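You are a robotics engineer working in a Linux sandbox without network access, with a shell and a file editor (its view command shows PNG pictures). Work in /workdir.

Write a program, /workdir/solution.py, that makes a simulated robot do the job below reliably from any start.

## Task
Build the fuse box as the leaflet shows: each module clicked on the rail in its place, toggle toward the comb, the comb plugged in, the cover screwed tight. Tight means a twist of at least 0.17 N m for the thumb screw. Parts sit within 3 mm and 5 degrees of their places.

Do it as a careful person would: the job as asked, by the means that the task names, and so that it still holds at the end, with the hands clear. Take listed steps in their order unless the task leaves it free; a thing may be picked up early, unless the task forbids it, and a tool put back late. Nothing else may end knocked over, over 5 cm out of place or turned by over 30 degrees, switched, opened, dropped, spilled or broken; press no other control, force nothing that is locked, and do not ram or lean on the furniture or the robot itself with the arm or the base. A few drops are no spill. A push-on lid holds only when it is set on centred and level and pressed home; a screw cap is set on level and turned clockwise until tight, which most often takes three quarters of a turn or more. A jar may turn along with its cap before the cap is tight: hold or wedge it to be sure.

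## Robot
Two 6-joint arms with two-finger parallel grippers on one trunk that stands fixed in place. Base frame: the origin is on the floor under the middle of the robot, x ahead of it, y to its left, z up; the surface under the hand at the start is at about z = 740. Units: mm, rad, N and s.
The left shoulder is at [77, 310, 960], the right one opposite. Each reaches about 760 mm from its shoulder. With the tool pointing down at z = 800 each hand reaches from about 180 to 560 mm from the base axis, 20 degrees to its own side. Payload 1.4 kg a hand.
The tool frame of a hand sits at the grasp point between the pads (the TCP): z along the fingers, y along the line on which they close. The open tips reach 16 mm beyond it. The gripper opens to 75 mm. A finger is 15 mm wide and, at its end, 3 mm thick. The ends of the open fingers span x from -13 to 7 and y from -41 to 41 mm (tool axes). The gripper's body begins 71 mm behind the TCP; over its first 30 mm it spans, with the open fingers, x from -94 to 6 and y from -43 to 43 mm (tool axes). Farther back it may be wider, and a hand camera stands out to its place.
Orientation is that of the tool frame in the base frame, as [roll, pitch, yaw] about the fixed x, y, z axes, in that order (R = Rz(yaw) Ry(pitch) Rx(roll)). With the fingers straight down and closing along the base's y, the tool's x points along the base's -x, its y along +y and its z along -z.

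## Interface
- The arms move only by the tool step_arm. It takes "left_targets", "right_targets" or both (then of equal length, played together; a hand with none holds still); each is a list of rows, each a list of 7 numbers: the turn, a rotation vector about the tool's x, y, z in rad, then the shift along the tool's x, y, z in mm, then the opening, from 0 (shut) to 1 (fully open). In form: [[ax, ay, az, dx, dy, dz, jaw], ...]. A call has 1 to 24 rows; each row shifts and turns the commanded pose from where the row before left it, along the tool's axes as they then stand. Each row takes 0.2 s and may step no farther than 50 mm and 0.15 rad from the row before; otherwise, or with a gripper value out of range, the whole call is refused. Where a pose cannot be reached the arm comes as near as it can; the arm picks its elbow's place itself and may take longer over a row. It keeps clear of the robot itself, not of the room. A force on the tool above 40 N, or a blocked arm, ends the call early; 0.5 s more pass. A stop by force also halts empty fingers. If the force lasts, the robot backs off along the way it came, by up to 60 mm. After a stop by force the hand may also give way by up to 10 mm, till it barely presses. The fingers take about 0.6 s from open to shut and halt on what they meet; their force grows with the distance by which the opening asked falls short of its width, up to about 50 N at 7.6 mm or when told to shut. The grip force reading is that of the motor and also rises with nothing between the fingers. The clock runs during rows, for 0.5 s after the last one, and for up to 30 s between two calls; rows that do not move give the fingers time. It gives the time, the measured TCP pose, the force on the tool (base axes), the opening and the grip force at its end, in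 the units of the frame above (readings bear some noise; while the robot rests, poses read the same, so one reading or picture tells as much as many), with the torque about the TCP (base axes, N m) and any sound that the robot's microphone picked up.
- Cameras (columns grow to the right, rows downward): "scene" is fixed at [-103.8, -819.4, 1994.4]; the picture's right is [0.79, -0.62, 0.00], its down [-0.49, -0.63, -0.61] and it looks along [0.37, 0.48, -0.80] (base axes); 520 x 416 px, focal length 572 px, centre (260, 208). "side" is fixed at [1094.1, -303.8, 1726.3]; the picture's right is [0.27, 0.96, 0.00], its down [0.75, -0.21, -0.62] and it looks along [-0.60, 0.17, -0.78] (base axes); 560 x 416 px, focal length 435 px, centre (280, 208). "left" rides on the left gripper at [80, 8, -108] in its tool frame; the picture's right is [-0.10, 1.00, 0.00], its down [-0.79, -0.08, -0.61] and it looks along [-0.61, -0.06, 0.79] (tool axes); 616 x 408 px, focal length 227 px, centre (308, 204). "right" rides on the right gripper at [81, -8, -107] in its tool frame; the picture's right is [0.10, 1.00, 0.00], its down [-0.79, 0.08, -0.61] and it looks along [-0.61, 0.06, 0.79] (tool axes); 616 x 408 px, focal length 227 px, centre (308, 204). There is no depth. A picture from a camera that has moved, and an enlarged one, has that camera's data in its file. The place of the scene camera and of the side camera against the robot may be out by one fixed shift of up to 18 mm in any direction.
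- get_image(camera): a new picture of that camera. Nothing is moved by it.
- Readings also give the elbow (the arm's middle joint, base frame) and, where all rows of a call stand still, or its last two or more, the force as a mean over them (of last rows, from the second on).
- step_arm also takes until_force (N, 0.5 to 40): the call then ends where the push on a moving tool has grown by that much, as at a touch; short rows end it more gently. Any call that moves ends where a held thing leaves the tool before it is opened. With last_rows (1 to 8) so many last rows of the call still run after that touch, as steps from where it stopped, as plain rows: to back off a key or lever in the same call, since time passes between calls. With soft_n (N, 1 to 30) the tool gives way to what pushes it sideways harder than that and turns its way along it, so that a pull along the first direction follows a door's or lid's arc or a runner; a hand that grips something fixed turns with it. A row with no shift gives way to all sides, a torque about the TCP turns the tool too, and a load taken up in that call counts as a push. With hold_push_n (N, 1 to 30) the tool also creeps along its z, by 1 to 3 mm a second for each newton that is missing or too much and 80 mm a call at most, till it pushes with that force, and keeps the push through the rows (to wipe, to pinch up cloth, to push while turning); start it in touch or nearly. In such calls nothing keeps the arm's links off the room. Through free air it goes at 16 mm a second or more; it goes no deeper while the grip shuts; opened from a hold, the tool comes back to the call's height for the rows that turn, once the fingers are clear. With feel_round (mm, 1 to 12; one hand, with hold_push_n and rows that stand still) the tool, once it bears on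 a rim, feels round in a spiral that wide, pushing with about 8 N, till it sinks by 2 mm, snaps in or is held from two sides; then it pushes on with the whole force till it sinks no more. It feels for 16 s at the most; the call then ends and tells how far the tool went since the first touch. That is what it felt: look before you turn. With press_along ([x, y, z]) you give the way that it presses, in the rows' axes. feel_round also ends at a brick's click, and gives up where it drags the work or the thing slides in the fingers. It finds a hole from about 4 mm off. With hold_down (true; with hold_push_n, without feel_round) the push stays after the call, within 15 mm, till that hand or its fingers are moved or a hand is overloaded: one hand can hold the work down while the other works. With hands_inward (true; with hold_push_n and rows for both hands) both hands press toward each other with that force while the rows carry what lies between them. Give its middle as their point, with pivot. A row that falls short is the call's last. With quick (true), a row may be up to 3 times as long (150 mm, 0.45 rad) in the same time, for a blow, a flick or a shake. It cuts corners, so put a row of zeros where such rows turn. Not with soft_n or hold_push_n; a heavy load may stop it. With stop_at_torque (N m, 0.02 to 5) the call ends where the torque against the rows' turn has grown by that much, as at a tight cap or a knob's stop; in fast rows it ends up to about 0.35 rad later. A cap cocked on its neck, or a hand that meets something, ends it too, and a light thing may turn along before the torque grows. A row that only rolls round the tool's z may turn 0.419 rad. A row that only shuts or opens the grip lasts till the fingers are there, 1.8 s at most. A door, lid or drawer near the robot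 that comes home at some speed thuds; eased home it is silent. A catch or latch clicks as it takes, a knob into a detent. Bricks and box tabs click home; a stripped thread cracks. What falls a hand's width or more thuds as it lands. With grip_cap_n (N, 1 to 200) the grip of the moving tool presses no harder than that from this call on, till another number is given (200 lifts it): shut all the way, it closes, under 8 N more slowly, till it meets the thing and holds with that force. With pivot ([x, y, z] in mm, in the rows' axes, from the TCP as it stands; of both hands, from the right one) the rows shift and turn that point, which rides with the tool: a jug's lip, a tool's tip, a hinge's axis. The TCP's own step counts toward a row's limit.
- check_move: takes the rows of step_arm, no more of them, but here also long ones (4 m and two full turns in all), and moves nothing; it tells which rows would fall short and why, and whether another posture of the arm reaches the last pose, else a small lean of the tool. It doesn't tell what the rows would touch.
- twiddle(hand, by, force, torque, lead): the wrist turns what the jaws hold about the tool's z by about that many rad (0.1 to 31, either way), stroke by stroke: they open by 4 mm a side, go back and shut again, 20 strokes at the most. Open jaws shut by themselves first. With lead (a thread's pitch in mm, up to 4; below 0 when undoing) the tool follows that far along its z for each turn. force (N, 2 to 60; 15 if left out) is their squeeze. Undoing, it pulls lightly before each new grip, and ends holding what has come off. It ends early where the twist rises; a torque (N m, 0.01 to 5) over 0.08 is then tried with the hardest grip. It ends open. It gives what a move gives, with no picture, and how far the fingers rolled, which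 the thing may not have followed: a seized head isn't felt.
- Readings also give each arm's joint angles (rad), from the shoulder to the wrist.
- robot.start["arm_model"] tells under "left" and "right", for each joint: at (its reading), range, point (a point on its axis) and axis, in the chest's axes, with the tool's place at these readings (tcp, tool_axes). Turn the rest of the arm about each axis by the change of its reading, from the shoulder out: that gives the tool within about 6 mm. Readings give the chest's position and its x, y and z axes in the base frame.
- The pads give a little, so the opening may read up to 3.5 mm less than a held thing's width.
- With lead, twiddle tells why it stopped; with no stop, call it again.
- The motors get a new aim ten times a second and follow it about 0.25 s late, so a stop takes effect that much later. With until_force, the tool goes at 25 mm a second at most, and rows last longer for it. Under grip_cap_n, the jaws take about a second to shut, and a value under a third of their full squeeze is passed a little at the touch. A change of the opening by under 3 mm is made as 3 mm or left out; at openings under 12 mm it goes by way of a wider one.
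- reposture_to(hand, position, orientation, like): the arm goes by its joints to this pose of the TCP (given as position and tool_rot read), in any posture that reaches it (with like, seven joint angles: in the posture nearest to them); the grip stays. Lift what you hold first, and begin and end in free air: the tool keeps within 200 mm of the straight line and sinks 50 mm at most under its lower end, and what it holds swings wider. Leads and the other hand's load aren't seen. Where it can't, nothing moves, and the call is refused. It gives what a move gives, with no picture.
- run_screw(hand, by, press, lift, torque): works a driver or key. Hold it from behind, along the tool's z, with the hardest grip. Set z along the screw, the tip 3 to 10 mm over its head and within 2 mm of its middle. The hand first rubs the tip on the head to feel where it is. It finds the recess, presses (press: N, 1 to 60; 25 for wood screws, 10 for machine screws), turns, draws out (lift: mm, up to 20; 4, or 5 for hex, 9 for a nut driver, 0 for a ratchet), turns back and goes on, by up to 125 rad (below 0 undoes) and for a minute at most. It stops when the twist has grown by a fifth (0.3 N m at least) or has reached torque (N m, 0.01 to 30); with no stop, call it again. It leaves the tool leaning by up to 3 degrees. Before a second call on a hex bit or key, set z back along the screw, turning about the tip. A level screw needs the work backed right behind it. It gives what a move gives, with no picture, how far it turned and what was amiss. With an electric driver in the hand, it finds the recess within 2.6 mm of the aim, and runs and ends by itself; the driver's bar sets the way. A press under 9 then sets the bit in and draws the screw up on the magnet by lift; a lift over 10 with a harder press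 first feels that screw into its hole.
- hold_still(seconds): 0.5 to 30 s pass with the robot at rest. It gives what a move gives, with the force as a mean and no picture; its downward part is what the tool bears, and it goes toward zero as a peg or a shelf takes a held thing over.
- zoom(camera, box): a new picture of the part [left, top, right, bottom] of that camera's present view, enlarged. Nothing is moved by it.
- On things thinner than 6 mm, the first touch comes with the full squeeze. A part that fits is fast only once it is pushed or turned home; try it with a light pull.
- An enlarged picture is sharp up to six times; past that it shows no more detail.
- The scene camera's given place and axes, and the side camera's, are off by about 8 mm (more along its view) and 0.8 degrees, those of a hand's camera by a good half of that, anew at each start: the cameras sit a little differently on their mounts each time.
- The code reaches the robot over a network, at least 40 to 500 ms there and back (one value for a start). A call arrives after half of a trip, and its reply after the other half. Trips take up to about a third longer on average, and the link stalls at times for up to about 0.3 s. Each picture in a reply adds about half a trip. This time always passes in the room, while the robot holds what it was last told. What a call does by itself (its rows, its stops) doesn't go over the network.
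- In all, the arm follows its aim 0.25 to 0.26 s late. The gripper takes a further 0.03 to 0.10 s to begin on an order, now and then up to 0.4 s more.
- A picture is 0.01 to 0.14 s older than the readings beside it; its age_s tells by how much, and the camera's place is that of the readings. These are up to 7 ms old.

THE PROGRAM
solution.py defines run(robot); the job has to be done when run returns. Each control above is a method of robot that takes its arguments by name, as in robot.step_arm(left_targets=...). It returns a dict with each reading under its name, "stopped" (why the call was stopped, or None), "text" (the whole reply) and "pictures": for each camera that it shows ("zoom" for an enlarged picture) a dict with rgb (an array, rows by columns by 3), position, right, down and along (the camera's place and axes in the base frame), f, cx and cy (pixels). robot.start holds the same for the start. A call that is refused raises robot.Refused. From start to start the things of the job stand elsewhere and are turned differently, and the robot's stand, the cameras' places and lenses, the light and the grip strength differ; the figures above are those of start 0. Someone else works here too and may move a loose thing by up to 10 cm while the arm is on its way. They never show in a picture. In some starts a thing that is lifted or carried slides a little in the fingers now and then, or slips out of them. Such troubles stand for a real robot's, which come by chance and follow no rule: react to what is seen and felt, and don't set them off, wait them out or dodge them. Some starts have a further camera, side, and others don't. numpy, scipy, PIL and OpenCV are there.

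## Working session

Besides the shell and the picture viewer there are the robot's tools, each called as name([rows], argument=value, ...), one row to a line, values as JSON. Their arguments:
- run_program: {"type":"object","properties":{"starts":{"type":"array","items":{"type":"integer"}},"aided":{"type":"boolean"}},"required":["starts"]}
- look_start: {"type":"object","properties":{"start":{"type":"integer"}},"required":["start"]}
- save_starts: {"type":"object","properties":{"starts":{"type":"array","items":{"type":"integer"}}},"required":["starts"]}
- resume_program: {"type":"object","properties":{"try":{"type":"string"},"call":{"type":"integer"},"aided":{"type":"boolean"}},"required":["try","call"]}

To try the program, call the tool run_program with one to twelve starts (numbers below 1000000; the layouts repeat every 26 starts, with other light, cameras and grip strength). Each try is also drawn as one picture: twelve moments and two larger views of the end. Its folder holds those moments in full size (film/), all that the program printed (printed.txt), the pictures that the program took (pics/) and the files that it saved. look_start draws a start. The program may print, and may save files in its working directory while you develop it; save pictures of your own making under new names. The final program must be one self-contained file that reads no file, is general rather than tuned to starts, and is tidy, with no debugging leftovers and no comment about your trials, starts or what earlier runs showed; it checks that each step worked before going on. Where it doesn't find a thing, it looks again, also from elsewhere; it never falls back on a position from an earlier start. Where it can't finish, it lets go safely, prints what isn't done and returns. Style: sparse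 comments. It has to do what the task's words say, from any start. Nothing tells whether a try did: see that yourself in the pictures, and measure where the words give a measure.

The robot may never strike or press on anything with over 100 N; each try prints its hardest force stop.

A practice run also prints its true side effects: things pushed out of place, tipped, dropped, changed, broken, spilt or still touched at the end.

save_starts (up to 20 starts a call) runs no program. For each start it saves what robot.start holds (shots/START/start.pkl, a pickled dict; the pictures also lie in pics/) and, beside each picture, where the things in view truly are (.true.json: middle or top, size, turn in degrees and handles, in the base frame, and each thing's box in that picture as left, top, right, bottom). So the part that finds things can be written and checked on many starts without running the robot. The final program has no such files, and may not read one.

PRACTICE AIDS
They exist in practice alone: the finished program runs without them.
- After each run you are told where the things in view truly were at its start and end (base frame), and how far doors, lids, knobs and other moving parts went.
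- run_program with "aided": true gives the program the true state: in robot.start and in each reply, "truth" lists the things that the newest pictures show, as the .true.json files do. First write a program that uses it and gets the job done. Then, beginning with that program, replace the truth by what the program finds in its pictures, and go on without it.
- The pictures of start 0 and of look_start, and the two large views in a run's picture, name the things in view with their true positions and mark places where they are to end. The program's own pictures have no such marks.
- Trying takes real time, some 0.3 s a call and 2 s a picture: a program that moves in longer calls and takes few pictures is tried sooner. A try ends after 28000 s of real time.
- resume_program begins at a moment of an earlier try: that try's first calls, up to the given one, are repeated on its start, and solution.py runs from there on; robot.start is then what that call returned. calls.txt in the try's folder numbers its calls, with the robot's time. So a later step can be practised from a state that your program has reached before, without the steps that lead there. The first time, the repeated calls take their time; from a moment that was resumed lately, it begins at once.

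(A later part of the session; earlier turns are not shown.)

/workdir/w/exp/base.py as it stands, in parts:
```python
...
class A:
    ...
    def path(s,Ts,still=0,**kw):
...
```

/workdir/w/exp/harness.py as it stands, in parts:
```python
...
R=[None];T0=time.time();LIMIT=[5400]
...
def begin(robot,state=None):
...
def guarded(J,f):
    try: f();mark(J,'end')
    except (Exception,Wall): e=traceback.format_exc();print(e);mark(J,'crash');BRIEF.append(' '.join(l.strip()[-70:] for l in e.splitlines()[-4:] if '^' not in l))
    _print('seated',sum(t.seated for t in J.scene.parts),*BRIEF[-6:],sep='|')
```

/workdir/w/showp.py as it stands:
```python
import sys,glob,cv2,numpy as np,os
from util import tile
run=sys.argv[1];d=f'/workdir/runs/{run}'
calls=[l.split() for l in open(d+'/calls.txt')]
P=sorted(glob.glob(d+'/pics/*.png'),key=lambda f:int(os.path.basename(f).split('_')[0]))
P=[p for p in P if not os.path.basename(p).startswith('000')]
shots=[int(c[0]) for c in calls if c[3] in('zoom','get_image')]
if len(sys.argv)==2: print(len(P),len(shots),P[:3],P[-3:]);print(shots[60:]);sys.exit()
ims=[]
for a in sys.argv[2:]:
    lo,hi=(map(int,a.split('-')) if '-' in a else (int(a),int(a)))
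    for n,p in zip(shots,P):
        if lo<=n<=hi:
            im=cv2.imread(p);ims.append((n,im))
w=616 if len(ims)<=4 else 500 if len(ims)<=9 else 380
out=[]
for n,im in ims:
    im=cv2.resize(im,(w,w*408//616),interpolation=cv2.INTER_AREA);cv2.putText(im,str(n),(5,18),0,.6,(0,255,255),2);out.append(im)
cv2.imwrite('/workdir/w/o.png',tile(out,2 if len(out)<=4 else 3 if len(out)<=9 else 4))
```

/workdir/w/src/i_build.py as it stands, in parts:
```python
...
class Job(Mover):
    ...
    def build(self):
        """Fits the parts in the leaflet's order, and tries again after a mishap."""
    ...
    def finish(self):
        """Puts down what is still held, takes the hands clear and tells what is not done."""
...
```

```bash
cd /workdir; cat > solution.py <<'E'
import sys;sys.path[:0]=['/workdir/w/exp']
from harness import *
def run(robot): LIMIT[0]=900;begin(robot);J=Job(R[0]);guarded(J,lambda:(J.build(),J.finish()))
E
sed -n 420,520p w/src/i_build.py; cat w/src/h_job.py
```

```text
            if arm.part and arm.mishaps % 2 == 0:  # it may not lie in the fingers as it seems to
                self.put_down(arm)

    def next_step(self):
        """Does the next step of the leaflet. Returns False once none is left."""
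        scene = self.scene
        if not self.surveyed:
            self.survey()
            self.surveyed = True
        thing = next((t for t in scene.parts if not t.seated), None)
        for arm in self.arms:
            if arm.part not in (None, thing):
                self.put_down(arm)
        if thing is scene.cover and self.doubted and not self.holder(thing) and not self.covered():
            self.review(self.doubted.pop())
        elif thing:
            self.install(thing)
        return thing is not None

    def build(self):
        """Fits the parts in the leaflet's order, and tries again after a mishap."""
        mishaps, shaken = collections.Counter(), False
        while max(mishaps.values(), default=0) < 12:
            stage = sum(t.seated for t in self.scene.parts)
            self.planner.mishaps = mishaps[stage]
            try:
                if shaken:
                    shaken = False
                    self.recover()
                if not self.next_step():
                    return
            except Exception as why:
                if not isinstance(why, Trouble): print("TROUBLE crash", __import__("traceback").format_exc())
                print(f"TROUBLE Trying again: {why}.")
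                mishaps[stage] += 1
                shaken = True

    def finish(self):
        """Puts down what is still held, takes the hands clear and tells what is not done."""
        for action, arm in itertools.product((self.put_down, self.back_off, self.park), self.arms):
            try:
                if arm.part or action != self.put_down:
                    action(arm)
            except Exception as why:
                print(f"TROUBLE While finishing: {why}.")
        left = [t.name for t in self.scene.parts if not t.seated]
        print("Not done: " + ", ".join(left) + "." if left else "The fuse box is built.")


def run(robot):
    job = Job(robot)
    job.build()
    job.finish()
from g_plan import *

# ---------------------------------------------------------------- moving parts about

class Handler:
    """Finds parts, and picks them up, sets them down and passes them from hand to hand."""

    GRIP, NARROW = 48.0, 4.0
    SCANS = ((-25, 270, 1000, 0, 45), (-5, 310, 1090, 20, 45), (30, 410, 1030, 15, 45), (-5, 380, 1040, 15, -45))
    MORE_SCANS = ((35, 300, 1030, 0, -30), (-45, 330, 1040, 10, -40), (-30, 450, 1020, 25, 0), (10, 470, 1020, 25, 0), (0, 220, 1030, 0, 0))

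    def __init__(self, robot):
        self.scene = Scene(robot)
        self.planner = Planner(self.scene)
        self.arms = self.scene.arms

    def other(self, arm):
        return self.arms[arm is self.arms[0]]

    def holder(self, thing):
        return next((arm for arm in self.arms if arm.part is thing), None)

    def check_hold(self, arm):
        """A part that slips may be gone, or may still hang on by a thinner piece."""
        if arm.part and arm.width < max(arm.held_width - 2.5, 0.4 * arm.held_width):
            thing = arm.part
            thing.lose(arm.T @ arm.grasp)
            arm.grasp, arm.pinch, arm.held_width = shift(*-17 * arm.T[2, :3]) @ arm.grasp, None, arm.width
            if arm.width < 1.5:
                arm.part = None
            raise Trouble(f"the {thing.name} slipped in the fingers")

    def travel(self, arm, T, jaw=None, exact=False):
        arm.jaw = arm.jaw if jaw is None else jaw
        path = self.planner.route(arm, arm.kin.reach(T, arm.offset))
        if path is None:
            raise Trouble("found no free way")
        stop = arm.follow(path)
        self.check_hold(arm)
        if stop:
            raise Trouble("the arm was stopped on its way")
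        if exact:
            arm.resync(arm.aim)

    def slide(self, arm, T, mm=12.0):
        stop = arm.slide(T, mm)
        self.check_hold(arm)
        if stop:
            raise Trouble("the arm was stopped")

    def creep(self, arm, T, mm=5.0):
        """A straight move close to things, in legs too short for the hand to press hard on one."""
        start = arm.T
        legs = math.ceil(gap(start, T)[0] / 17 + 1e-6)
        for k in range(1, legs + 1):
            leg, way = blend(start, T, k / legs), unit(T[:3, 3] - start[:3, 3])
            for _ in range(2):
                self.slide(arm, leg, mm)
                behind = (arm.nearest(leg)[:3, 3] - arm.T[:3, 3]) @ way
                if not 9 < behind < 14:
                    break
            if behind > 9:
                print("blocked", behind, arm.force)
                arm.slide(shift(*-12 * way) @ arm.T, mm)
                raise Trouble("something was in the way")

    def park(self, arm):
        T = pointing((240, arm.sign * 480, 1020), arm.sign * 45, 5, 0)
        if gap(arm.T, T)[0] > 40:
            self.travel(arm, T)

    @staticmethod
    def vantage(arm, point, roll, distance, tilt=0):
        """A tool pose from which the hand camera looks at a point."""
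        for tilt in range(tilt, 60, 2):
            T = pointing((0, 0, 0), heading(point - arm.kin.points[0]) / DEG, tilt, roll * arm.sign)
            T[:3, 3] = point - T[:3, :3] @ (unit((-0.35, 0, 1)) * distance + arm.mount[:3, 3])
            if arm.kin.inverse(T, arm.offset)[1] > 0.1:
                return T
        return pointing(arm.kin.points[0] + 260 * unit((point - arm.kin.points[0]) * [1, 1, 0]) + 110 * Z,
                        heading(point - arm.kin.points[0]) / DEG, 0, roll * arm.sign)

    def scans(self, places, arms=None):
        views = []
        for arm in arms or self.arms:
            self.park(self.other(arm))
            for facing, r, z, tilt, roll in places:
                p = arm.kin.points[0] * [1, 1, 0] + rot(Z * facing * arm.sign * DEG) @ (r, 0, z)
                self.travel(arm, pointing(p, facing * arm.sign, tilt, roll * arm.sign), self.NARROW)
                views.append(arm.scan())
        return views

    def survey(self):
        scene = self.scene
        for arm in self.arms:
            arm.resync(arm.motors)
            arm.find_mount()
        views, close = self.scans(self.SCANS), []
        scene.detect_box(views)
        if scene.box.T is None:
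            views += self.scans(self.MORE_SCANS)
            scene.detect_box(views)
        if scene.box.T is None:
            raise Trouble("the box was not found")
        for arm in self.arms[::-1]:
            self.park(self.other(arm))
            for roll, distance, tilt in ((-60, 280, 15), (0, 460, 20), (55, 280, 22)):
                self.travel(arm, self.vantage(arm, scene.box.middle, roll, distance, tilt))
                close.append(arm.look(apply(scene.box.T, BOX.corners), 45))
        scene.calibrate(close + views)
        scene.balance(close + views)
        scene.detect_all(views)
        if any(thing.T is None for thing in scene.parts):
            views += self.scans(self.MORE_SCANS)
            scene.calibrate(views)
            scene.detect_all(views)

    def free_arm(self, point):
        arm = self.arms[int(point[1] < 0)]
        return self.other(arm) if arm.part else arm

    def missing(self):
        return [t for t in self.scene.parts if self.scene.place_of(t) is None]

    def find(self, thing):
        """Looks for a part around where it last was, and then everywhere. Also checks on its neighbours."""
        scene, views, thing.hunches = self.scene, [], []
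        if thing.T is not None:
            thing.lose(thing.T)
        if thing.last is not None:
            near = np.append(thing.last[:2], scene.ground(thing.last[None]) + 15)
            arm = self.free_arm(near)
            self.park(self.other(arm))
            for roll, distance in ((0, 340), (65, 330), (-65, 330)):
                self.travel(arm, self.vantage(arm, near, roll, distance), self.NARROW)
                views.append(arm.scan())
                scene.recheck(views[-1], near)
                thing.T = None
                if scene.detect(views, thing) > 0.38 and not self.missing():
                    return
            for lost in [thing] + [t for t in self.missing() if t is not thing and t.last is not None]:
                if lost is thing or scene.detect(views, lost) < 0.38:
                    scene.rummage(views, lost)
        for places in (self.SCANS, self.MORE_SCANS):
            if thing.T is None:
                views += self.scans(places)
                if scene.detect(views, thing) < 0.3 and thing.last is not None:
                    scene.rummage(views, thing)
        if thing.T is None and not thing.hunches:
            raise Trouble(f"the {thing.name} was not found")
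        if thing.T is None:
            thing.T, thing.clarity = max(thing.hunches, key=lambda f: f[0])[1], FAINT

    def view_of(self, arm, thing, border=12.0):
        return arm.look(apply(self.scene.place_of(thing), thing.shape.corners), border, 1.6 if thing.shape is SCREW else 4)

    def has_room(self, arm, thing, G, width):
        grounded = copy.copy(thing)
        self.scene.put_on_ground(grounded)
        obstacles = self.planner.obstacles(arm, [thing], alone=True)
        return np.isfinite(self.planner.fits(arm, grounded.T @ G, width, obstacles, arm.jaw - width, tight=0.2))

    def pick(self, thing, step):
        """Picks a part up. Returns False, with the part untouched, where it does not lie as the step assumed."""
        scene, arm, table = self.scene, step.arm, self.planner.grasps(thing)
        planned, G, width = thing.T, inv(thing.T) @ step.tool, table.width[step.pinch]
        self.park(self.other(arm))
        obstacles = self.planner.obstacles(arm)
        before = max((shift(z=up) @ step.tool @ shift(z=up - 75) for up in (0, 15, 30)),
                     key=lambda T: clearance(self.planner.limbs(arm, arm.kin.reach(T, arm.offset)), obstacles, 10))
        self.travel(arm, before, self.planner.opening(step.tool, width, 16, (thing.shape, thing.T)), True)
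        for border, mm, back in ((35, 25, 30), (12, 5, 26)):
            view = self.view_of(arm, thing, border)
            if border > 12:
                scene.track_around(view, thing)
            if not scene.track(view, thing, mm):
                self.slide(arm, shift(z=40) @ arm.T @ shift(z=-20))
                if thing.clarity == FAINT:
                    thing.missed.append(planned)
                self.find(thing)
                if min(gap(thing.T @ S, planned)[0] for S in thing.spins) < 12:  # it is there, but glare hides it from this side
                    thing.blind.append(step.tool)
                    thing.clarity = max(FAINT, thing.clarity - 0.05)
                return False
            thing.T = min((thing.T @ S for S in thing.spins), key=lambda T: gap(T, planned)[1])
            if thing.shape is SCREW:
                thing.T[:3, :3] = swing(planned[:3, 2], thing.T[:3, 2]) @ planned[:3, :3]
            far, angle = gap(thing.T @ G, step.tool)
            if far > 14 or angle > 12 * DEG or not self.has_room(arm, thing, G, width):
                return False
            if border > 12:
                self.slide(arm, thing.T @ G @ shift(z=-back))
        goal = arm.nearest(thing.T @ G)
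        fine = min(1.2, (arm.jaw - width) / 7)
        arm.settle(goal @ shift(z=-26), fine, 3, 1.5)
        self.creep(arm, goal @ shift(z=-10), 6)
        arm.settle(goal @ shift(z=-10), fine, 2, 1.5, tries=2)
        self.creep(arm, goal, 4)
        arm.settle(goal, 1.2, 1.2, 1.5, tries=2)
        print("at grasp", pose_error(goal, arm.T) * [1, 1, 1, 57, 57, 57])
        self.close(arm, thing, step.pinch, thing.T)
        self.slide(arm, shift(z=15) @ arm.T, 5)
        self.slide(arm, shift(z=45) @ arm.T)
        self.see_grip(arm)
        return True

    def close(self, arm, thing, pinch, T):
        """Shuts the fingers on a part at a pose, and takes the part to have lined up with them."""
        table, jaw = self.planner.grasps(thing), arm.jaw
        if arm.grip(0, grip_cap_n=self.GRIP):
            arm.grip(0)
        print("closed", thing.name, arm.width, "of", table.width[pinch])
        if not max(0.8, table.width[pinch] - 4.5) < arm.width < table.width[pinch] + 7:
            arm.grip(jaw if arm.width > 3 else self.NARROW)
            if not self.holder(thing):
                thing.missed.append(T)
                thing.lose(T)
            self.slide(arm, arm.T @ shift(z=-45))
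            raise Trouble(f"the fingers missed the {thing.name}")
        thing.missed, thing.blind, thing.clarity, arm.mishaps = [], [], CLEAR, 0
        M, point = inv(arm.T) @ T, table.point[pinch]
        M = turn(rotvec(swing(M[:3, :3] @ table.G[pinch, :3, 1], Y)), apply(M, point)) @ M
        arm.part, arm.pinch, arm.held_width, arm.grasp = thing, pinch, arm.width, shift(y=-apply(M, point)[1]) @ M

    def see_grip(self, arm):
        """Looks at the held part. Returns False if it proves to be the other way round."""
        thing, view = arm.part, self.view_of(arm, arm.part, 15)
        self.scene.see_held(view)
        if not thing.is_reversed(view, arm.T @ arm.grasp):
            return True
        arm.grasp = arm.grasp @ thing.twin
        table = self.planner.grasps(thing)
        off = np.array([gap(G, inv(arm.grasp)) for G in table.G]) @ (1, 60)
        arm.pinch = int(np.argmin(off + 10 * np.abs(table.width - table.width[arm.pinch])))
        self.scene.see_held(view)
        return False

    def lower(self, arm, goal, beyond):
        """Goes down to a tool pose and on until something bears the hand."""
        arm.settle(shift(z=7) @ goal, 0.8, 2, 1, tries=3)
        for depth in np.arange(0, beyond + 1, 3.5):
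            arm.follow(arm.line(shift(z=-depth) @ goal, 2.5, start=shift(z=min(7, 3.5 - depth) if depth else 7) @ goal), free=False)
            if arm.T[2, 3] - goal[2, 3] > 3.5 - depth:
                break

    def release(self, arm, wider=14.0, back=45.0):
        thing = arm.part
        arm.relax()
        thing.T, arm.part = arm.T @ arm.grasp, None
        arm.grip(min(75, arm.held_width + 0.5 + wider))
        arm.send([arm.aim], still=1)
        self.slide(arm, arm.T @ shift(z=-18), 5)
        if back > 18:
            self.slide(arm, arm.T @ shift(z=18 - back))

    def put_down(self, arm):
        """Gets rid of a part that is held in a way that leads nowhere."""
        thing, tool = arm.part, self.planner.landing(arm)
        if tool is None:
            raise Trouble(f"found no place to put the {thing.name} down")
        print("put down", thing.name, tool[:3, 3], tilt_of(tool))
        if np.linalg.norm((tool - arm.T)[:2, 3]) > 8 or gap(tool, arm.T)[1] > 10 * DEG:
            self.park(self.other(arm))
            self.travel(arm, shift(z=35) @ tool)
        if arm.T[2, 3] > tool[2, 3] + 14:
            self.slide(arm, shift(z=14) @ tool, 8)
        self.lower(arm, shift(z=5) @ tool, 18)
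        self.release(arm)
        thing.lose(thing.T)

    def set_down(self, step):
        arm, thing = step.arm, step.arm.part
        self.park(self.other(arm))
        self.travel(arm, shift(z=35) @ step.end @ inv(arm.grasp), exact=True)
        if not self.see_grip(arm):
            return False
        goal = step.end @ inv(arm.grasp)
        self.creep(arm, shift(z=9) @ goal, 8)
        self.lower(arm, goal, 18)
        print("set down", thing.name, pose_error(goal, arm.T) * [1, 1, 1, 57, 57, 57])
        self.release(arm)
        if not self.scene.track(self.view_of(arm, thing, 30), thing, 10):
            self.find(thing)
        return True

    def hand_over(self, step, after):
        scene, giver, taker, thing = self.scene, step.arm, after.arm, step.arm.part
        table = self.planner.grasps(thing)
        self.park(taker)
        self.travel(giver, step.end @ inv(giver.grasp))
        if not self.see_grip(giver):
            return
        T, G = giver.T @ giver.grasp, table.G[after.pinch]
        near = [(thing.shape, T), (fingers(giver.width), giver.T), (HAND, giver.T)]
        jaw = max(np.minimum(75, table.width[after.pinch] + np.array([14, 20, 26])),
                  key=lambda jaw: clearance([(fingers(jaw), T @ G @ shift(z=-back)) for back in (0, 15)], near, 14))
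        self.travel(taker, T @ G @ shift(z=-65), float(jaw), True)
        for mm, back in ((14, 28), (4, 24)):
            shown = [np.vstack([apply(part, thing.shape.corners), apply(hand, fingers(taker.width).corners[:32])])
                     for part, hand in ((T, taker.T), (giver.T @ giver.grasp, giver.T @ giver.grasp @ inv(T) @ taker.T))]
            score, T = scene.see_offered(taker.look(shown[0], mm + 10), giver.look(shown[1], mm + 10), T, mm)
            if score < 0.25:
                self.slide(taker, taker.T @ shift(z=-40))
                raise Trouble(f"the {thing.name} was not seen in the other hand")
            self.slide(taker, T @ G @ shift(z=-back), 8)
        taker.settle(T @ G @ shift(z=-24), 1, 1, 1.2)
        self.creep(taker, T @ G, 4)
        taker.settle(T @ G, 0.8, 0.8, 1.2, tries=3)
        self.close(taker, thing, after.pinch, T)
        self.release(giver, 8)
        self.check_hold(taker)
        self.see_grip(taker)
        self.park(giver)

    def unblock(self, thing):
        """Moves away a part that leaves no room to take hold of another. Returns whether there was one."""
        planner = self.planner
        blockers = [t for t in self.scene.parts if t is not thing and t.T is not None and not (t.seated or t.fast)]
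        far = {t: clearance([(t.shape, t.T)], [(thing.shape, thing.T)], 280) for t in blockers}
        blockers = sorted((t for t in blockers if far[t] < 280), key=far.get)
        steps = planner.chain(thing, without=blockers)
        if steps is None:
            return False
        for spared in blockers[::-1]:
            fewer = [t for t in blockers if t is not spared]
            blockers, steps = (fewer, other) if (other := planner.chain(thing, without=fewer)) else (blockers, steps)
        arm, tool = steps[0].arm, steps[0].tool
        hand = [body for back in (0, 75) for body in planner.limbs(arm, arm.kin.reach(tool @ shift(z=-back), arm.offset))]
        zone = [(shape, T, 0) for shape, T in hand + [(Shape([block(110, 110, (-60, 200), "any")]), pose(thing.middle))]]
        for blocker in blockers:
            if planner.chain(blocker, zone):
                print("unblock", blocker.name, [t.name for t in blockers])
                self.bring(blocker, zone)
                return True
        return False

    def rake(self, thing):
        """Draws a part that no grasp reaches toward the hands. Returns whether there was a way to try."""
        plan, planned = self.planner.raking(thing), thing.middle
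        if plan is None:
            return False
        arm, tool, stroke = plan
        self.park(self.other(arm))
        self.travel(arm, shift(z=35) @ tool @ shift(z=-25), self.NARROW, True)
        if self.scene.track(self.view_of(arm, thing, 35), thing, 20) and np.linalg.norm(thing.middle - planned) < 14:
            tool = shift(*thing.middle - planned) @ tool
            self.slide(arm, shift(z=16) @ tool, 8)
            self.lower(arm, tool, 7)
            print("rake", pose_error(tool, arm.T) * [1, 1, 1, 57, 57, 57], stroke, tilt_of(tool))
            arm.follow(arm.line(shift(*stroke - 6 * Z) @ tool, 6, shift(z=-6) @ tool), free=False)
            print("raked", pose_error(tool, arm.T) * [1, 1, 1, 57, 57, 57])
            self.slide(arm, shift(z=45) @ arm.T, 8)
        self.find(thing)
        return True

    def swap(self, thing):
        """Exchanges a part for a loose one of the same kind, if there is one."""
        for twin in self.scene.parts:
            if twin is not thing and twin.shape is thing.shape and twin.T is not None and not (twin.seated or twin.fast):
                for name in ("T", "shunned", "missed", "blind", "clarity"):
                    vars(thing)[name], vars(twin)[name] = getattr(twin, name), getattr(thing, name)
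                return True
        return False

    def look_closely(self, thing):
        arm = self.free_arm(thing.middle)
        self.park(self.other(arm))
        self.travel(arm, self.vantage(arm, thing.middle, 0, 200 + thing.shape.radius), 30)
        view = self.view_of(arm, thing, 60)
        self.scene.track_around(view, thing)
        if not self.scene.track(view, thing, 20):
            self.find(thing)

    def bring(self, thing, keep_clear=None):
        """Gets a part into a grip in which it can be fitted, or sets it down out of the way. Returns the last step."""
        remedies, picks = [self.look_closely] + [self.swap] * (keep_clear is None), []
        for _ in range(14):
            if thing.T is None and not self.holder(thing):
                self.find(thing)
            steps = self.planner.chain(thing, keep_clear, thing.shunned + picks)
            print("chain", thing.name, steps and [f"{s.arm.name} {self.planner.grasps(thing).width[s.pinch]} {s.kind}" for s in steps])
            if steps is None and self.holder(thing):
                self.put_down(self.holder(thing))
                continue
            if steps is None:
                if remedies:
                    remedies.pop(0)(thing)
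                elif not self.unblock(thing):
                    if self.planner.bold and not self.rake(thing):
                        raise Trouble(f"found no way to handle the {thing.name}")
                    self.planner.bold = True
                continue
            step = steps[0]
            if not self.holder(thing):
                thing.shunned.append((step.arm, step.pinch))
                if self.pick(thing, step):
                    self.planner.bold = False
                    picks += [(step.arm, step.pinch)] * (step.kind == "fit")
                thing.shunned.pop()
            elif step.kind == "air":
                self.hand_over(step, steps[1])
            elif step.kind == "fit":
                return step
            elif self.set_down(step) and len(steps) == 1:
                return step
        raise Trouble(f"could not get a good grip on the {thing.name}")


# ---------------------------------------------------------------- bringing the box within reach

class Mover(Handler):
    WALL = np.array([0, -83.5, 35.0])
    station = None

    def corridor(self, station):
        return [(BOX, blend(self.scene.box.T, station, t), 0) for t in np.linspace(0.15, 1, 8)]

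    def blockers(self, station):
        return [t for t in self.scene.things[1:] if t.T is not None and not t.seated
                and clearance([(t.shape, t.T)], self.corridor(station)) < (8 if t in self.scene.boards else 12)]

    def choose_station(self):
        """The place for the box within reach of both hands that needs the least cleared away."""
        def cost(station):
            blockers = self.blockers(station)
            return (sum(100 if t in self.scene.boards else 3 if t in self.scene.screws else 2 for t in blockers)
                    + abs(station[1, 3] - 20) / 25 + abs(station[0, 3] - 335) / 15)
        return min((pose((x, y, TABLE), rot(-Z * math.pi / 2)) for x in (335, 350, 365) for y in range(-40, 71, 10)), key=cost)

    def hold_on_box(self, station):
        """An arm and a grasp on the box's near wall, and the way that it can draw the box."""
        planner, box = self.planner, self.scene.box
        obstacles = planner.obstacles(self.arms[0], [box], alone=True)
        for share in (1.0, 0.75, 0.5, 0.3):
            way, options = [blend(box.T, station, t) for t in np.linspace(0, share, 5)], []
            for arm, tilt, lean, flip in itertools.product(self.arms, range(-45, 46, 5), (0, 5, 10, 15, 20), (1, -1)):
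                G = turn(Y * tilt * DEG, self.WALL) @ turn(X * lean * DEG, self.WALL) @ tool_pose(self.WALL + 9 * Z, -Z, Y * flip)
                options.append((planner.strain(arm, np.array(way) @ G, TABLE + 17).max() + abs(tilt) / 30 + lean / 6, arm, G))
            for cost, arm, G in sorted(options, key=lambda o: o[0]):
                if cost < np.inf and all(planner.fits(arm, T @ G, 3, obstacles, 24) < np.inf for T in way[::-1]):
                    return arm, G, way
        raise Trouble("found no way to take hold of the box")

    def drag_box(self, station):
        scene, box = self.scene, self.scene.box
        arm, G, way = self.hold_on_box(station)
        self.park(self.other(arm))
        self.travel(arm, box.T @ G @ shift(z=-70), 27)
        seen = scene.see_box(arm.look(), 12)
        if seen is None or gap(seen, way[0])[0] > 20:
            return
        self.slide(arm, seen @ G @ shift(z=-25))
        arm.settle(seen @ G @ shift(z=-25), 2, 3, 2)
        self.creep(arm, seen @ G, 6)
        arm.grip(0, grip_cap_n=35)
        print("box wall", arm.width)
        for T in way[1:]:
            if arm.follow(arm.line(T @ G, 15), free=False):
                break
        box.T = levelled(arm.T @ inv(G))
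        scene.calibration.forget_box()
        arm.relax()
        arm.grip(27)
        self.slide(arm, arm.T @ shift(z=-40))
        self.slide(arm, shift(z=70) @ arm.T, 20)
        scene.see_box(arm.look(), 25)

    def station_box(self):
        """Draws the box to where the hands can work on it from straight above."""
        scene = self.scene
        if self.station is not None and gap(scene.box.T, self.station)[0] < 40 and gap(scene.box.T, self.station)[1] < 12 * DEG:
            return
        station = self.station = self.choose_station()
        sought = []
        for _ in range(12):
            far, angle = gap(scene.box.T, station)
            print("box at", scene.box.T[:2, 3], heading(scene.box.T[:3, 0]) / DEG, "station", station[:2, 3])
            if far < 20 and angle < 6 * DEG:
                return
            for lost in self.missing():
                if lost not in sought and lost.T is None:
                    sought.append(lost)
                    with contextlib.suppress(Trouble):
                        self.find(lost)
            blockers = [t for t in self.blockers(station) if t in scene.parts]
            if blockers:
                self.bring(blockers[0], self.corridor(station))
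            else:
                self.drag_box(station)
        raise Trouble("the box could not be drawn near")
```

run_program(starts=[82])

```text
start 82: the program ran to its end; ended at 912 s after 650 calls; force stops 0; side effects: fb breaker0 is still touched; picture: runs/055_start82/film.png
truly, at the start (base frame, mm): fuse box middle [670.0, -120.0, 785.0], turned -90.0 degrees; neutral bar middle [742.0, 405.0, 754.0], turned -76.0 degrees; earth bar middle [615.0, 123.0, 754.0], turned -57.0 degrees; busbar comb middle [462.0, -179.0, 749.0], turned 84.0 degrees; fuse box cover middle [560.0, -567.0, 788.0], turned -176.0 degrees; earth leakage module middle [497.0, 48.0, 758.0], turned -128.0 degrees; rail breaker middle [459.0, 220.0, 792.0], turned -89.0 degrees; rail breaker middle [458.0, 364.0, 792.0], turned -89.0 degrees; rail breaker middle [576.0, 269.0, 792.0], turned -89.0 degrees; rail breaker middle [576.0, 221.0, 792.0], turned -89.0 degrees; rail breaker middle [458.0, 316.0, 792.0], turned -89.0 degrees; rail breaker middle [459.0, 268.0, 792.0], turned -89.0 degrees; thumb screw middle [387.0, -103.0, 755.0], turned 95.0 degrees; thumb screw middle [387.0, -213.0, 755.0], turned 146.0 degrees; breaker board middle [554.0, 293.0, 749.0], turned -89.0 degrees
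truly, at the end (base frame, mm): fuse box middle [339.0, 25.0, 785.0], turned -92.0 degrees; neutral bar middle [398.0, 69.0, 776.0], turned 88.0 degrees; earth bar middle [395.0, -24.0, 776.0], turned -92.0 degrees; busbar comb middle [309.0, -476.0, 749.0], turned 1.0 degrees; fuse box cover middle [560.0, -567.0, 788.0], turned -176.0 degrees; earth leakage module middle [329.0, 79.0, 803.0], turned -92.0 degrees; rail breaker middle [328.0, 51.0, 812.0], turned -92.0 degrees; rail breaker middle [458.0, 364.0, 792.0], turned -89.0 degrees; rail breaker middle [576.0, 269.0, 792.0], turned -89.0 degrees; rail breaker middle [576.0, 221.0, 792.0], turned -89.0 degrees; rail breaker middle [458.0, 316.0, 792.0], turned -89.0 degrees; rail breaker middle [459.0, 268.0, 792.0], turned -89.0 degrees; thumb screw middle [333.0, -210.0, 755.0], turned 84.0 degrees; thumb screw middle [386.0, -212.0, 755.0], turned 149.0 degrees; breaker board middle [554.0, 293.0, 749.0], turned -89.0 degrees; cover board middle [548.0, -464.0, 754.0], turned -79.0 degrees
seated|3|[399] the blue bar does not sit in its place.|File "/workdir/w/exp/harness.py", line 16, in call if time.time()-T0>LIMIT[0]: raise Wall('wall limit') harness.Wall: wall limit
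```

```bash
cd /workdir/w; sed -n 60,175p ../runs/054_start82/calls.txt | awk '{printf "%s:%s:%s ", $1,$2,substr($4,1,4)}'; echo; python3 showp.py 054_start82 3-70 ; echo; head -50 ../runs/055_start82/log.txt | cut -c1-220
```

```text
60:56.5:zoom 61:56.8:zoom 62:56.9:zoom 63:57.1:zoom 64:62.6:step 65:64.1:step 66:64.2:zoom 67:64.4:zoom 68:64.6:zoom 69:64.8:zoom 70:65.0:zoom 71:65.2:zoom 72:73.2:step 73:73.4:zoom 74:77.1:step 75:77.2:zoom 76:80.7:step 77:80.8:zoom 78:86.3:step 79:88.2:step 80:93.7:step 81:96.8:step 82:96.9:zoom 83:100.6:step 84:100.8:zoom 85:104.2:step 86:104.4:zoom 87:139.9:step 88:142.3:step 89:142.4:zoom 90:142.6:zoom 91:142.8:zoom 92:143.0:zoom 93:143.2:zoom 94:143.4:zoom 95:148.9:step 96:150.4:step 97:150.5:zoom 98:150.7:zoom 99:150.9:zoom 100:151.1:zoom 101:151.3:zoom 102:151.5:zoom 103:155.0:step 104:155.1:zoom 105:155.3:zoom 106:155.5:zoom 107:155.7:zoom 108:155.9:zoom 109:156.1:zoom 110:160.4:step 111:160.5:zoom 112:160.7:zoom 113:160.9:zoom 114:161.3:zoom 115:161.5:zoom 116:161.7:zoom 117:167.0:step 118:167.2:zoom 119:167.4:zoom 120:167.6:zoom 121:167.7:zoom 122:167.9:zoom 123:168.1:zoom 124:172.4:step 125:175.1:step 126:175.2:zoom 127:175.4:zoom 128:175.6:zoom 129:175.8:zoom 130:176.0:zoom 131:176.2:zoom 132:181.7:step 133:183.1:step 134:183.3:zoom 135:183.5:zoom 136:183.7:zoom 137:183.9:zoom 138:184.1:zoom 139:184.2:zoom 140:187.3:step 141:187.5:zoom 142:187.7:zoom 143:187.9:zoom 144:188.1:zoom 145:188.2:zoom 146:188.4:zoom 147:192.4:step 148:192.5:zoom 149:192.7:zoom 150:192.9:zoom 151:193.1:zoom 152:193.3:zoom 153:193.4:zoom 154:198.0:step 155:198.1:zoom 156:198.3:zoom 157:198.5:zoom 158:198.7:zoom 159:198.9:zoom 160:199.1:zoom 161:233.2:step 162:238.4:step 163:238.6:zoom 164:238.8:zoom 165:238.9:zoom 166:239.1:zoom 167:239.3:zoom 168:239.5:zoom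 169:242.4:step 170:242.6:zoom 171:242.8:zoom 172:242.9:zoom 173:243.2:zoom 174:243.3:zoom 175:243.5:zoom 

[71] detect box 0.55
[86] box right 0.56 off [  8.   -3.4   8.5 -10.9 -39.6  -1.8]
[86] box right 0.53 off [-1.9  5.5 -1.2 -0.8  1.8  2. ]
[86] box right 0.54 off [-0.6  0.3  0.4 -4.9 -2.2 -0.5]
[86] box not seen 0.15
[86] box not seen 0.2
[86] box not seen 0.21
[86] box not seen 0.24
[86] box not seen 0.23
[86] box not seen 0.39
[86] box right 0.53 off [-1.1  3.5 -4.5  2.8 12.8  3.3]
[86] box right 0.54 off [-0.5 -1.6 -1.9 -3.2  5.9 -1.4]
[86] box right 0.53 off [-0.1 -1.1 -1.2 -2.7  2.5  0. ]
[86] box not seen 0.18
[86] box not seen 0.21
[86] box not seen 0.2
[86] box not seen 0.29
[86] box not seen 0.23
[86] box left 0.44 off [ 43.1 -54.5  11.  -57.1 -67.6 -21.1]
[86] detect cover 0.5 (array([ 554.3, -576.1,  785.3]), array([0., 0., 1.]))
[86] detect orange breaker 0.46 (array([440. , 238.2, 818.1]), array([-0.,  0.,  1.]))
[86] detect blue breaker 0.3 (array([456.6, 394.2, 790.7]), array([ 0., -0.,  1.]))
[86] detect blue breaker 0.24 (array([575.8, 282.4, 787.8]), array([-0. , -0.1,  1. ]))
[86] detect yellow breaker 0.4 (array([445.2, 340.3, 793.6]), array([-0., -0.,  1.]))
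[86] detect yellow breaker 0.29 (array([579.4, 222.3, 788.2]), array([0., 0., 1.]))
[86] detect red breaker 0.35 (array([446.7, 289.3, 791.5]), array([ 0., -0.,  1.]))
[86] detect breaker board 0.22
[86] detect cover board 0.4
[86] track cover 0.56 [-4.1  2.9  4.4] z 751.8
[86] track orange breaker 0.59 [-0.2  0.3  1.1] z 778.3
[86] track blue breaker 0.34 [-6.  -7.7  4.8] z 755.8
[86] track blue breaker 0.44 [-2.6  0.7  7.3] z 754.6
[86] track yellow breaker 0.46 [-5.  -6.9 14.8] z 768.6
[86] track yellow breaker 0.44 [-13.4  13.2  16.8] z 764.3
[86] track red breaker 0.32 [-2.4 -5.   4.7] z 756.4
[86] detect blue bar 0.34 (array([714.3, 423.2, 780.8]), array([ 0., -0.,  1.]))
[86] detect green bar 0.33 (array([612.8, 136.4, 760.7]), array([-0.1, -0. ,  1. ]))
[86] detect earth leakage module 0.43 (array([478. ,  60.6, 787.2]), array([-1.,  0., -0.]))
[86] detect comb 0.45 (array([ 458.6, -182.7,  747.8]), array([ 0.,  1., -0.]))
[86] detect thumb screw 0.43 (array([ 382.9, -216.7,  755.4]), array([-0., -0.,  1.]))
[86] detect thumb screw 0.42 (array([ 379.7, -110.2,  757.3]), array([ 0. , -0.1,  1. ]))
[86] == STATE survey t 104.8 cpu 49.92 wall 126.69
[86] box at [ 668.1 -125.3] -90.45 station [335.  40.]
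[86] chain earth leakage module ['right 44.8 stand']
[92] track earth leakage module 0.55 [ 19.7 -14.2 -26.3] z 743.1
[92] chain earth leakage module ['right 44.8 stand']
[95] track earth leakage module 0.61 [-1.2  0.6  3.1] z 743.0
[97] track earth leakage module 0.55 [ 0.5 -0.7  0. ] z 742.9
[104] at grasp [-1.3 -1.   0.3 -0.2  0.1  0. ]
[105] closed earth leakage module 44.6 of 44.8
```

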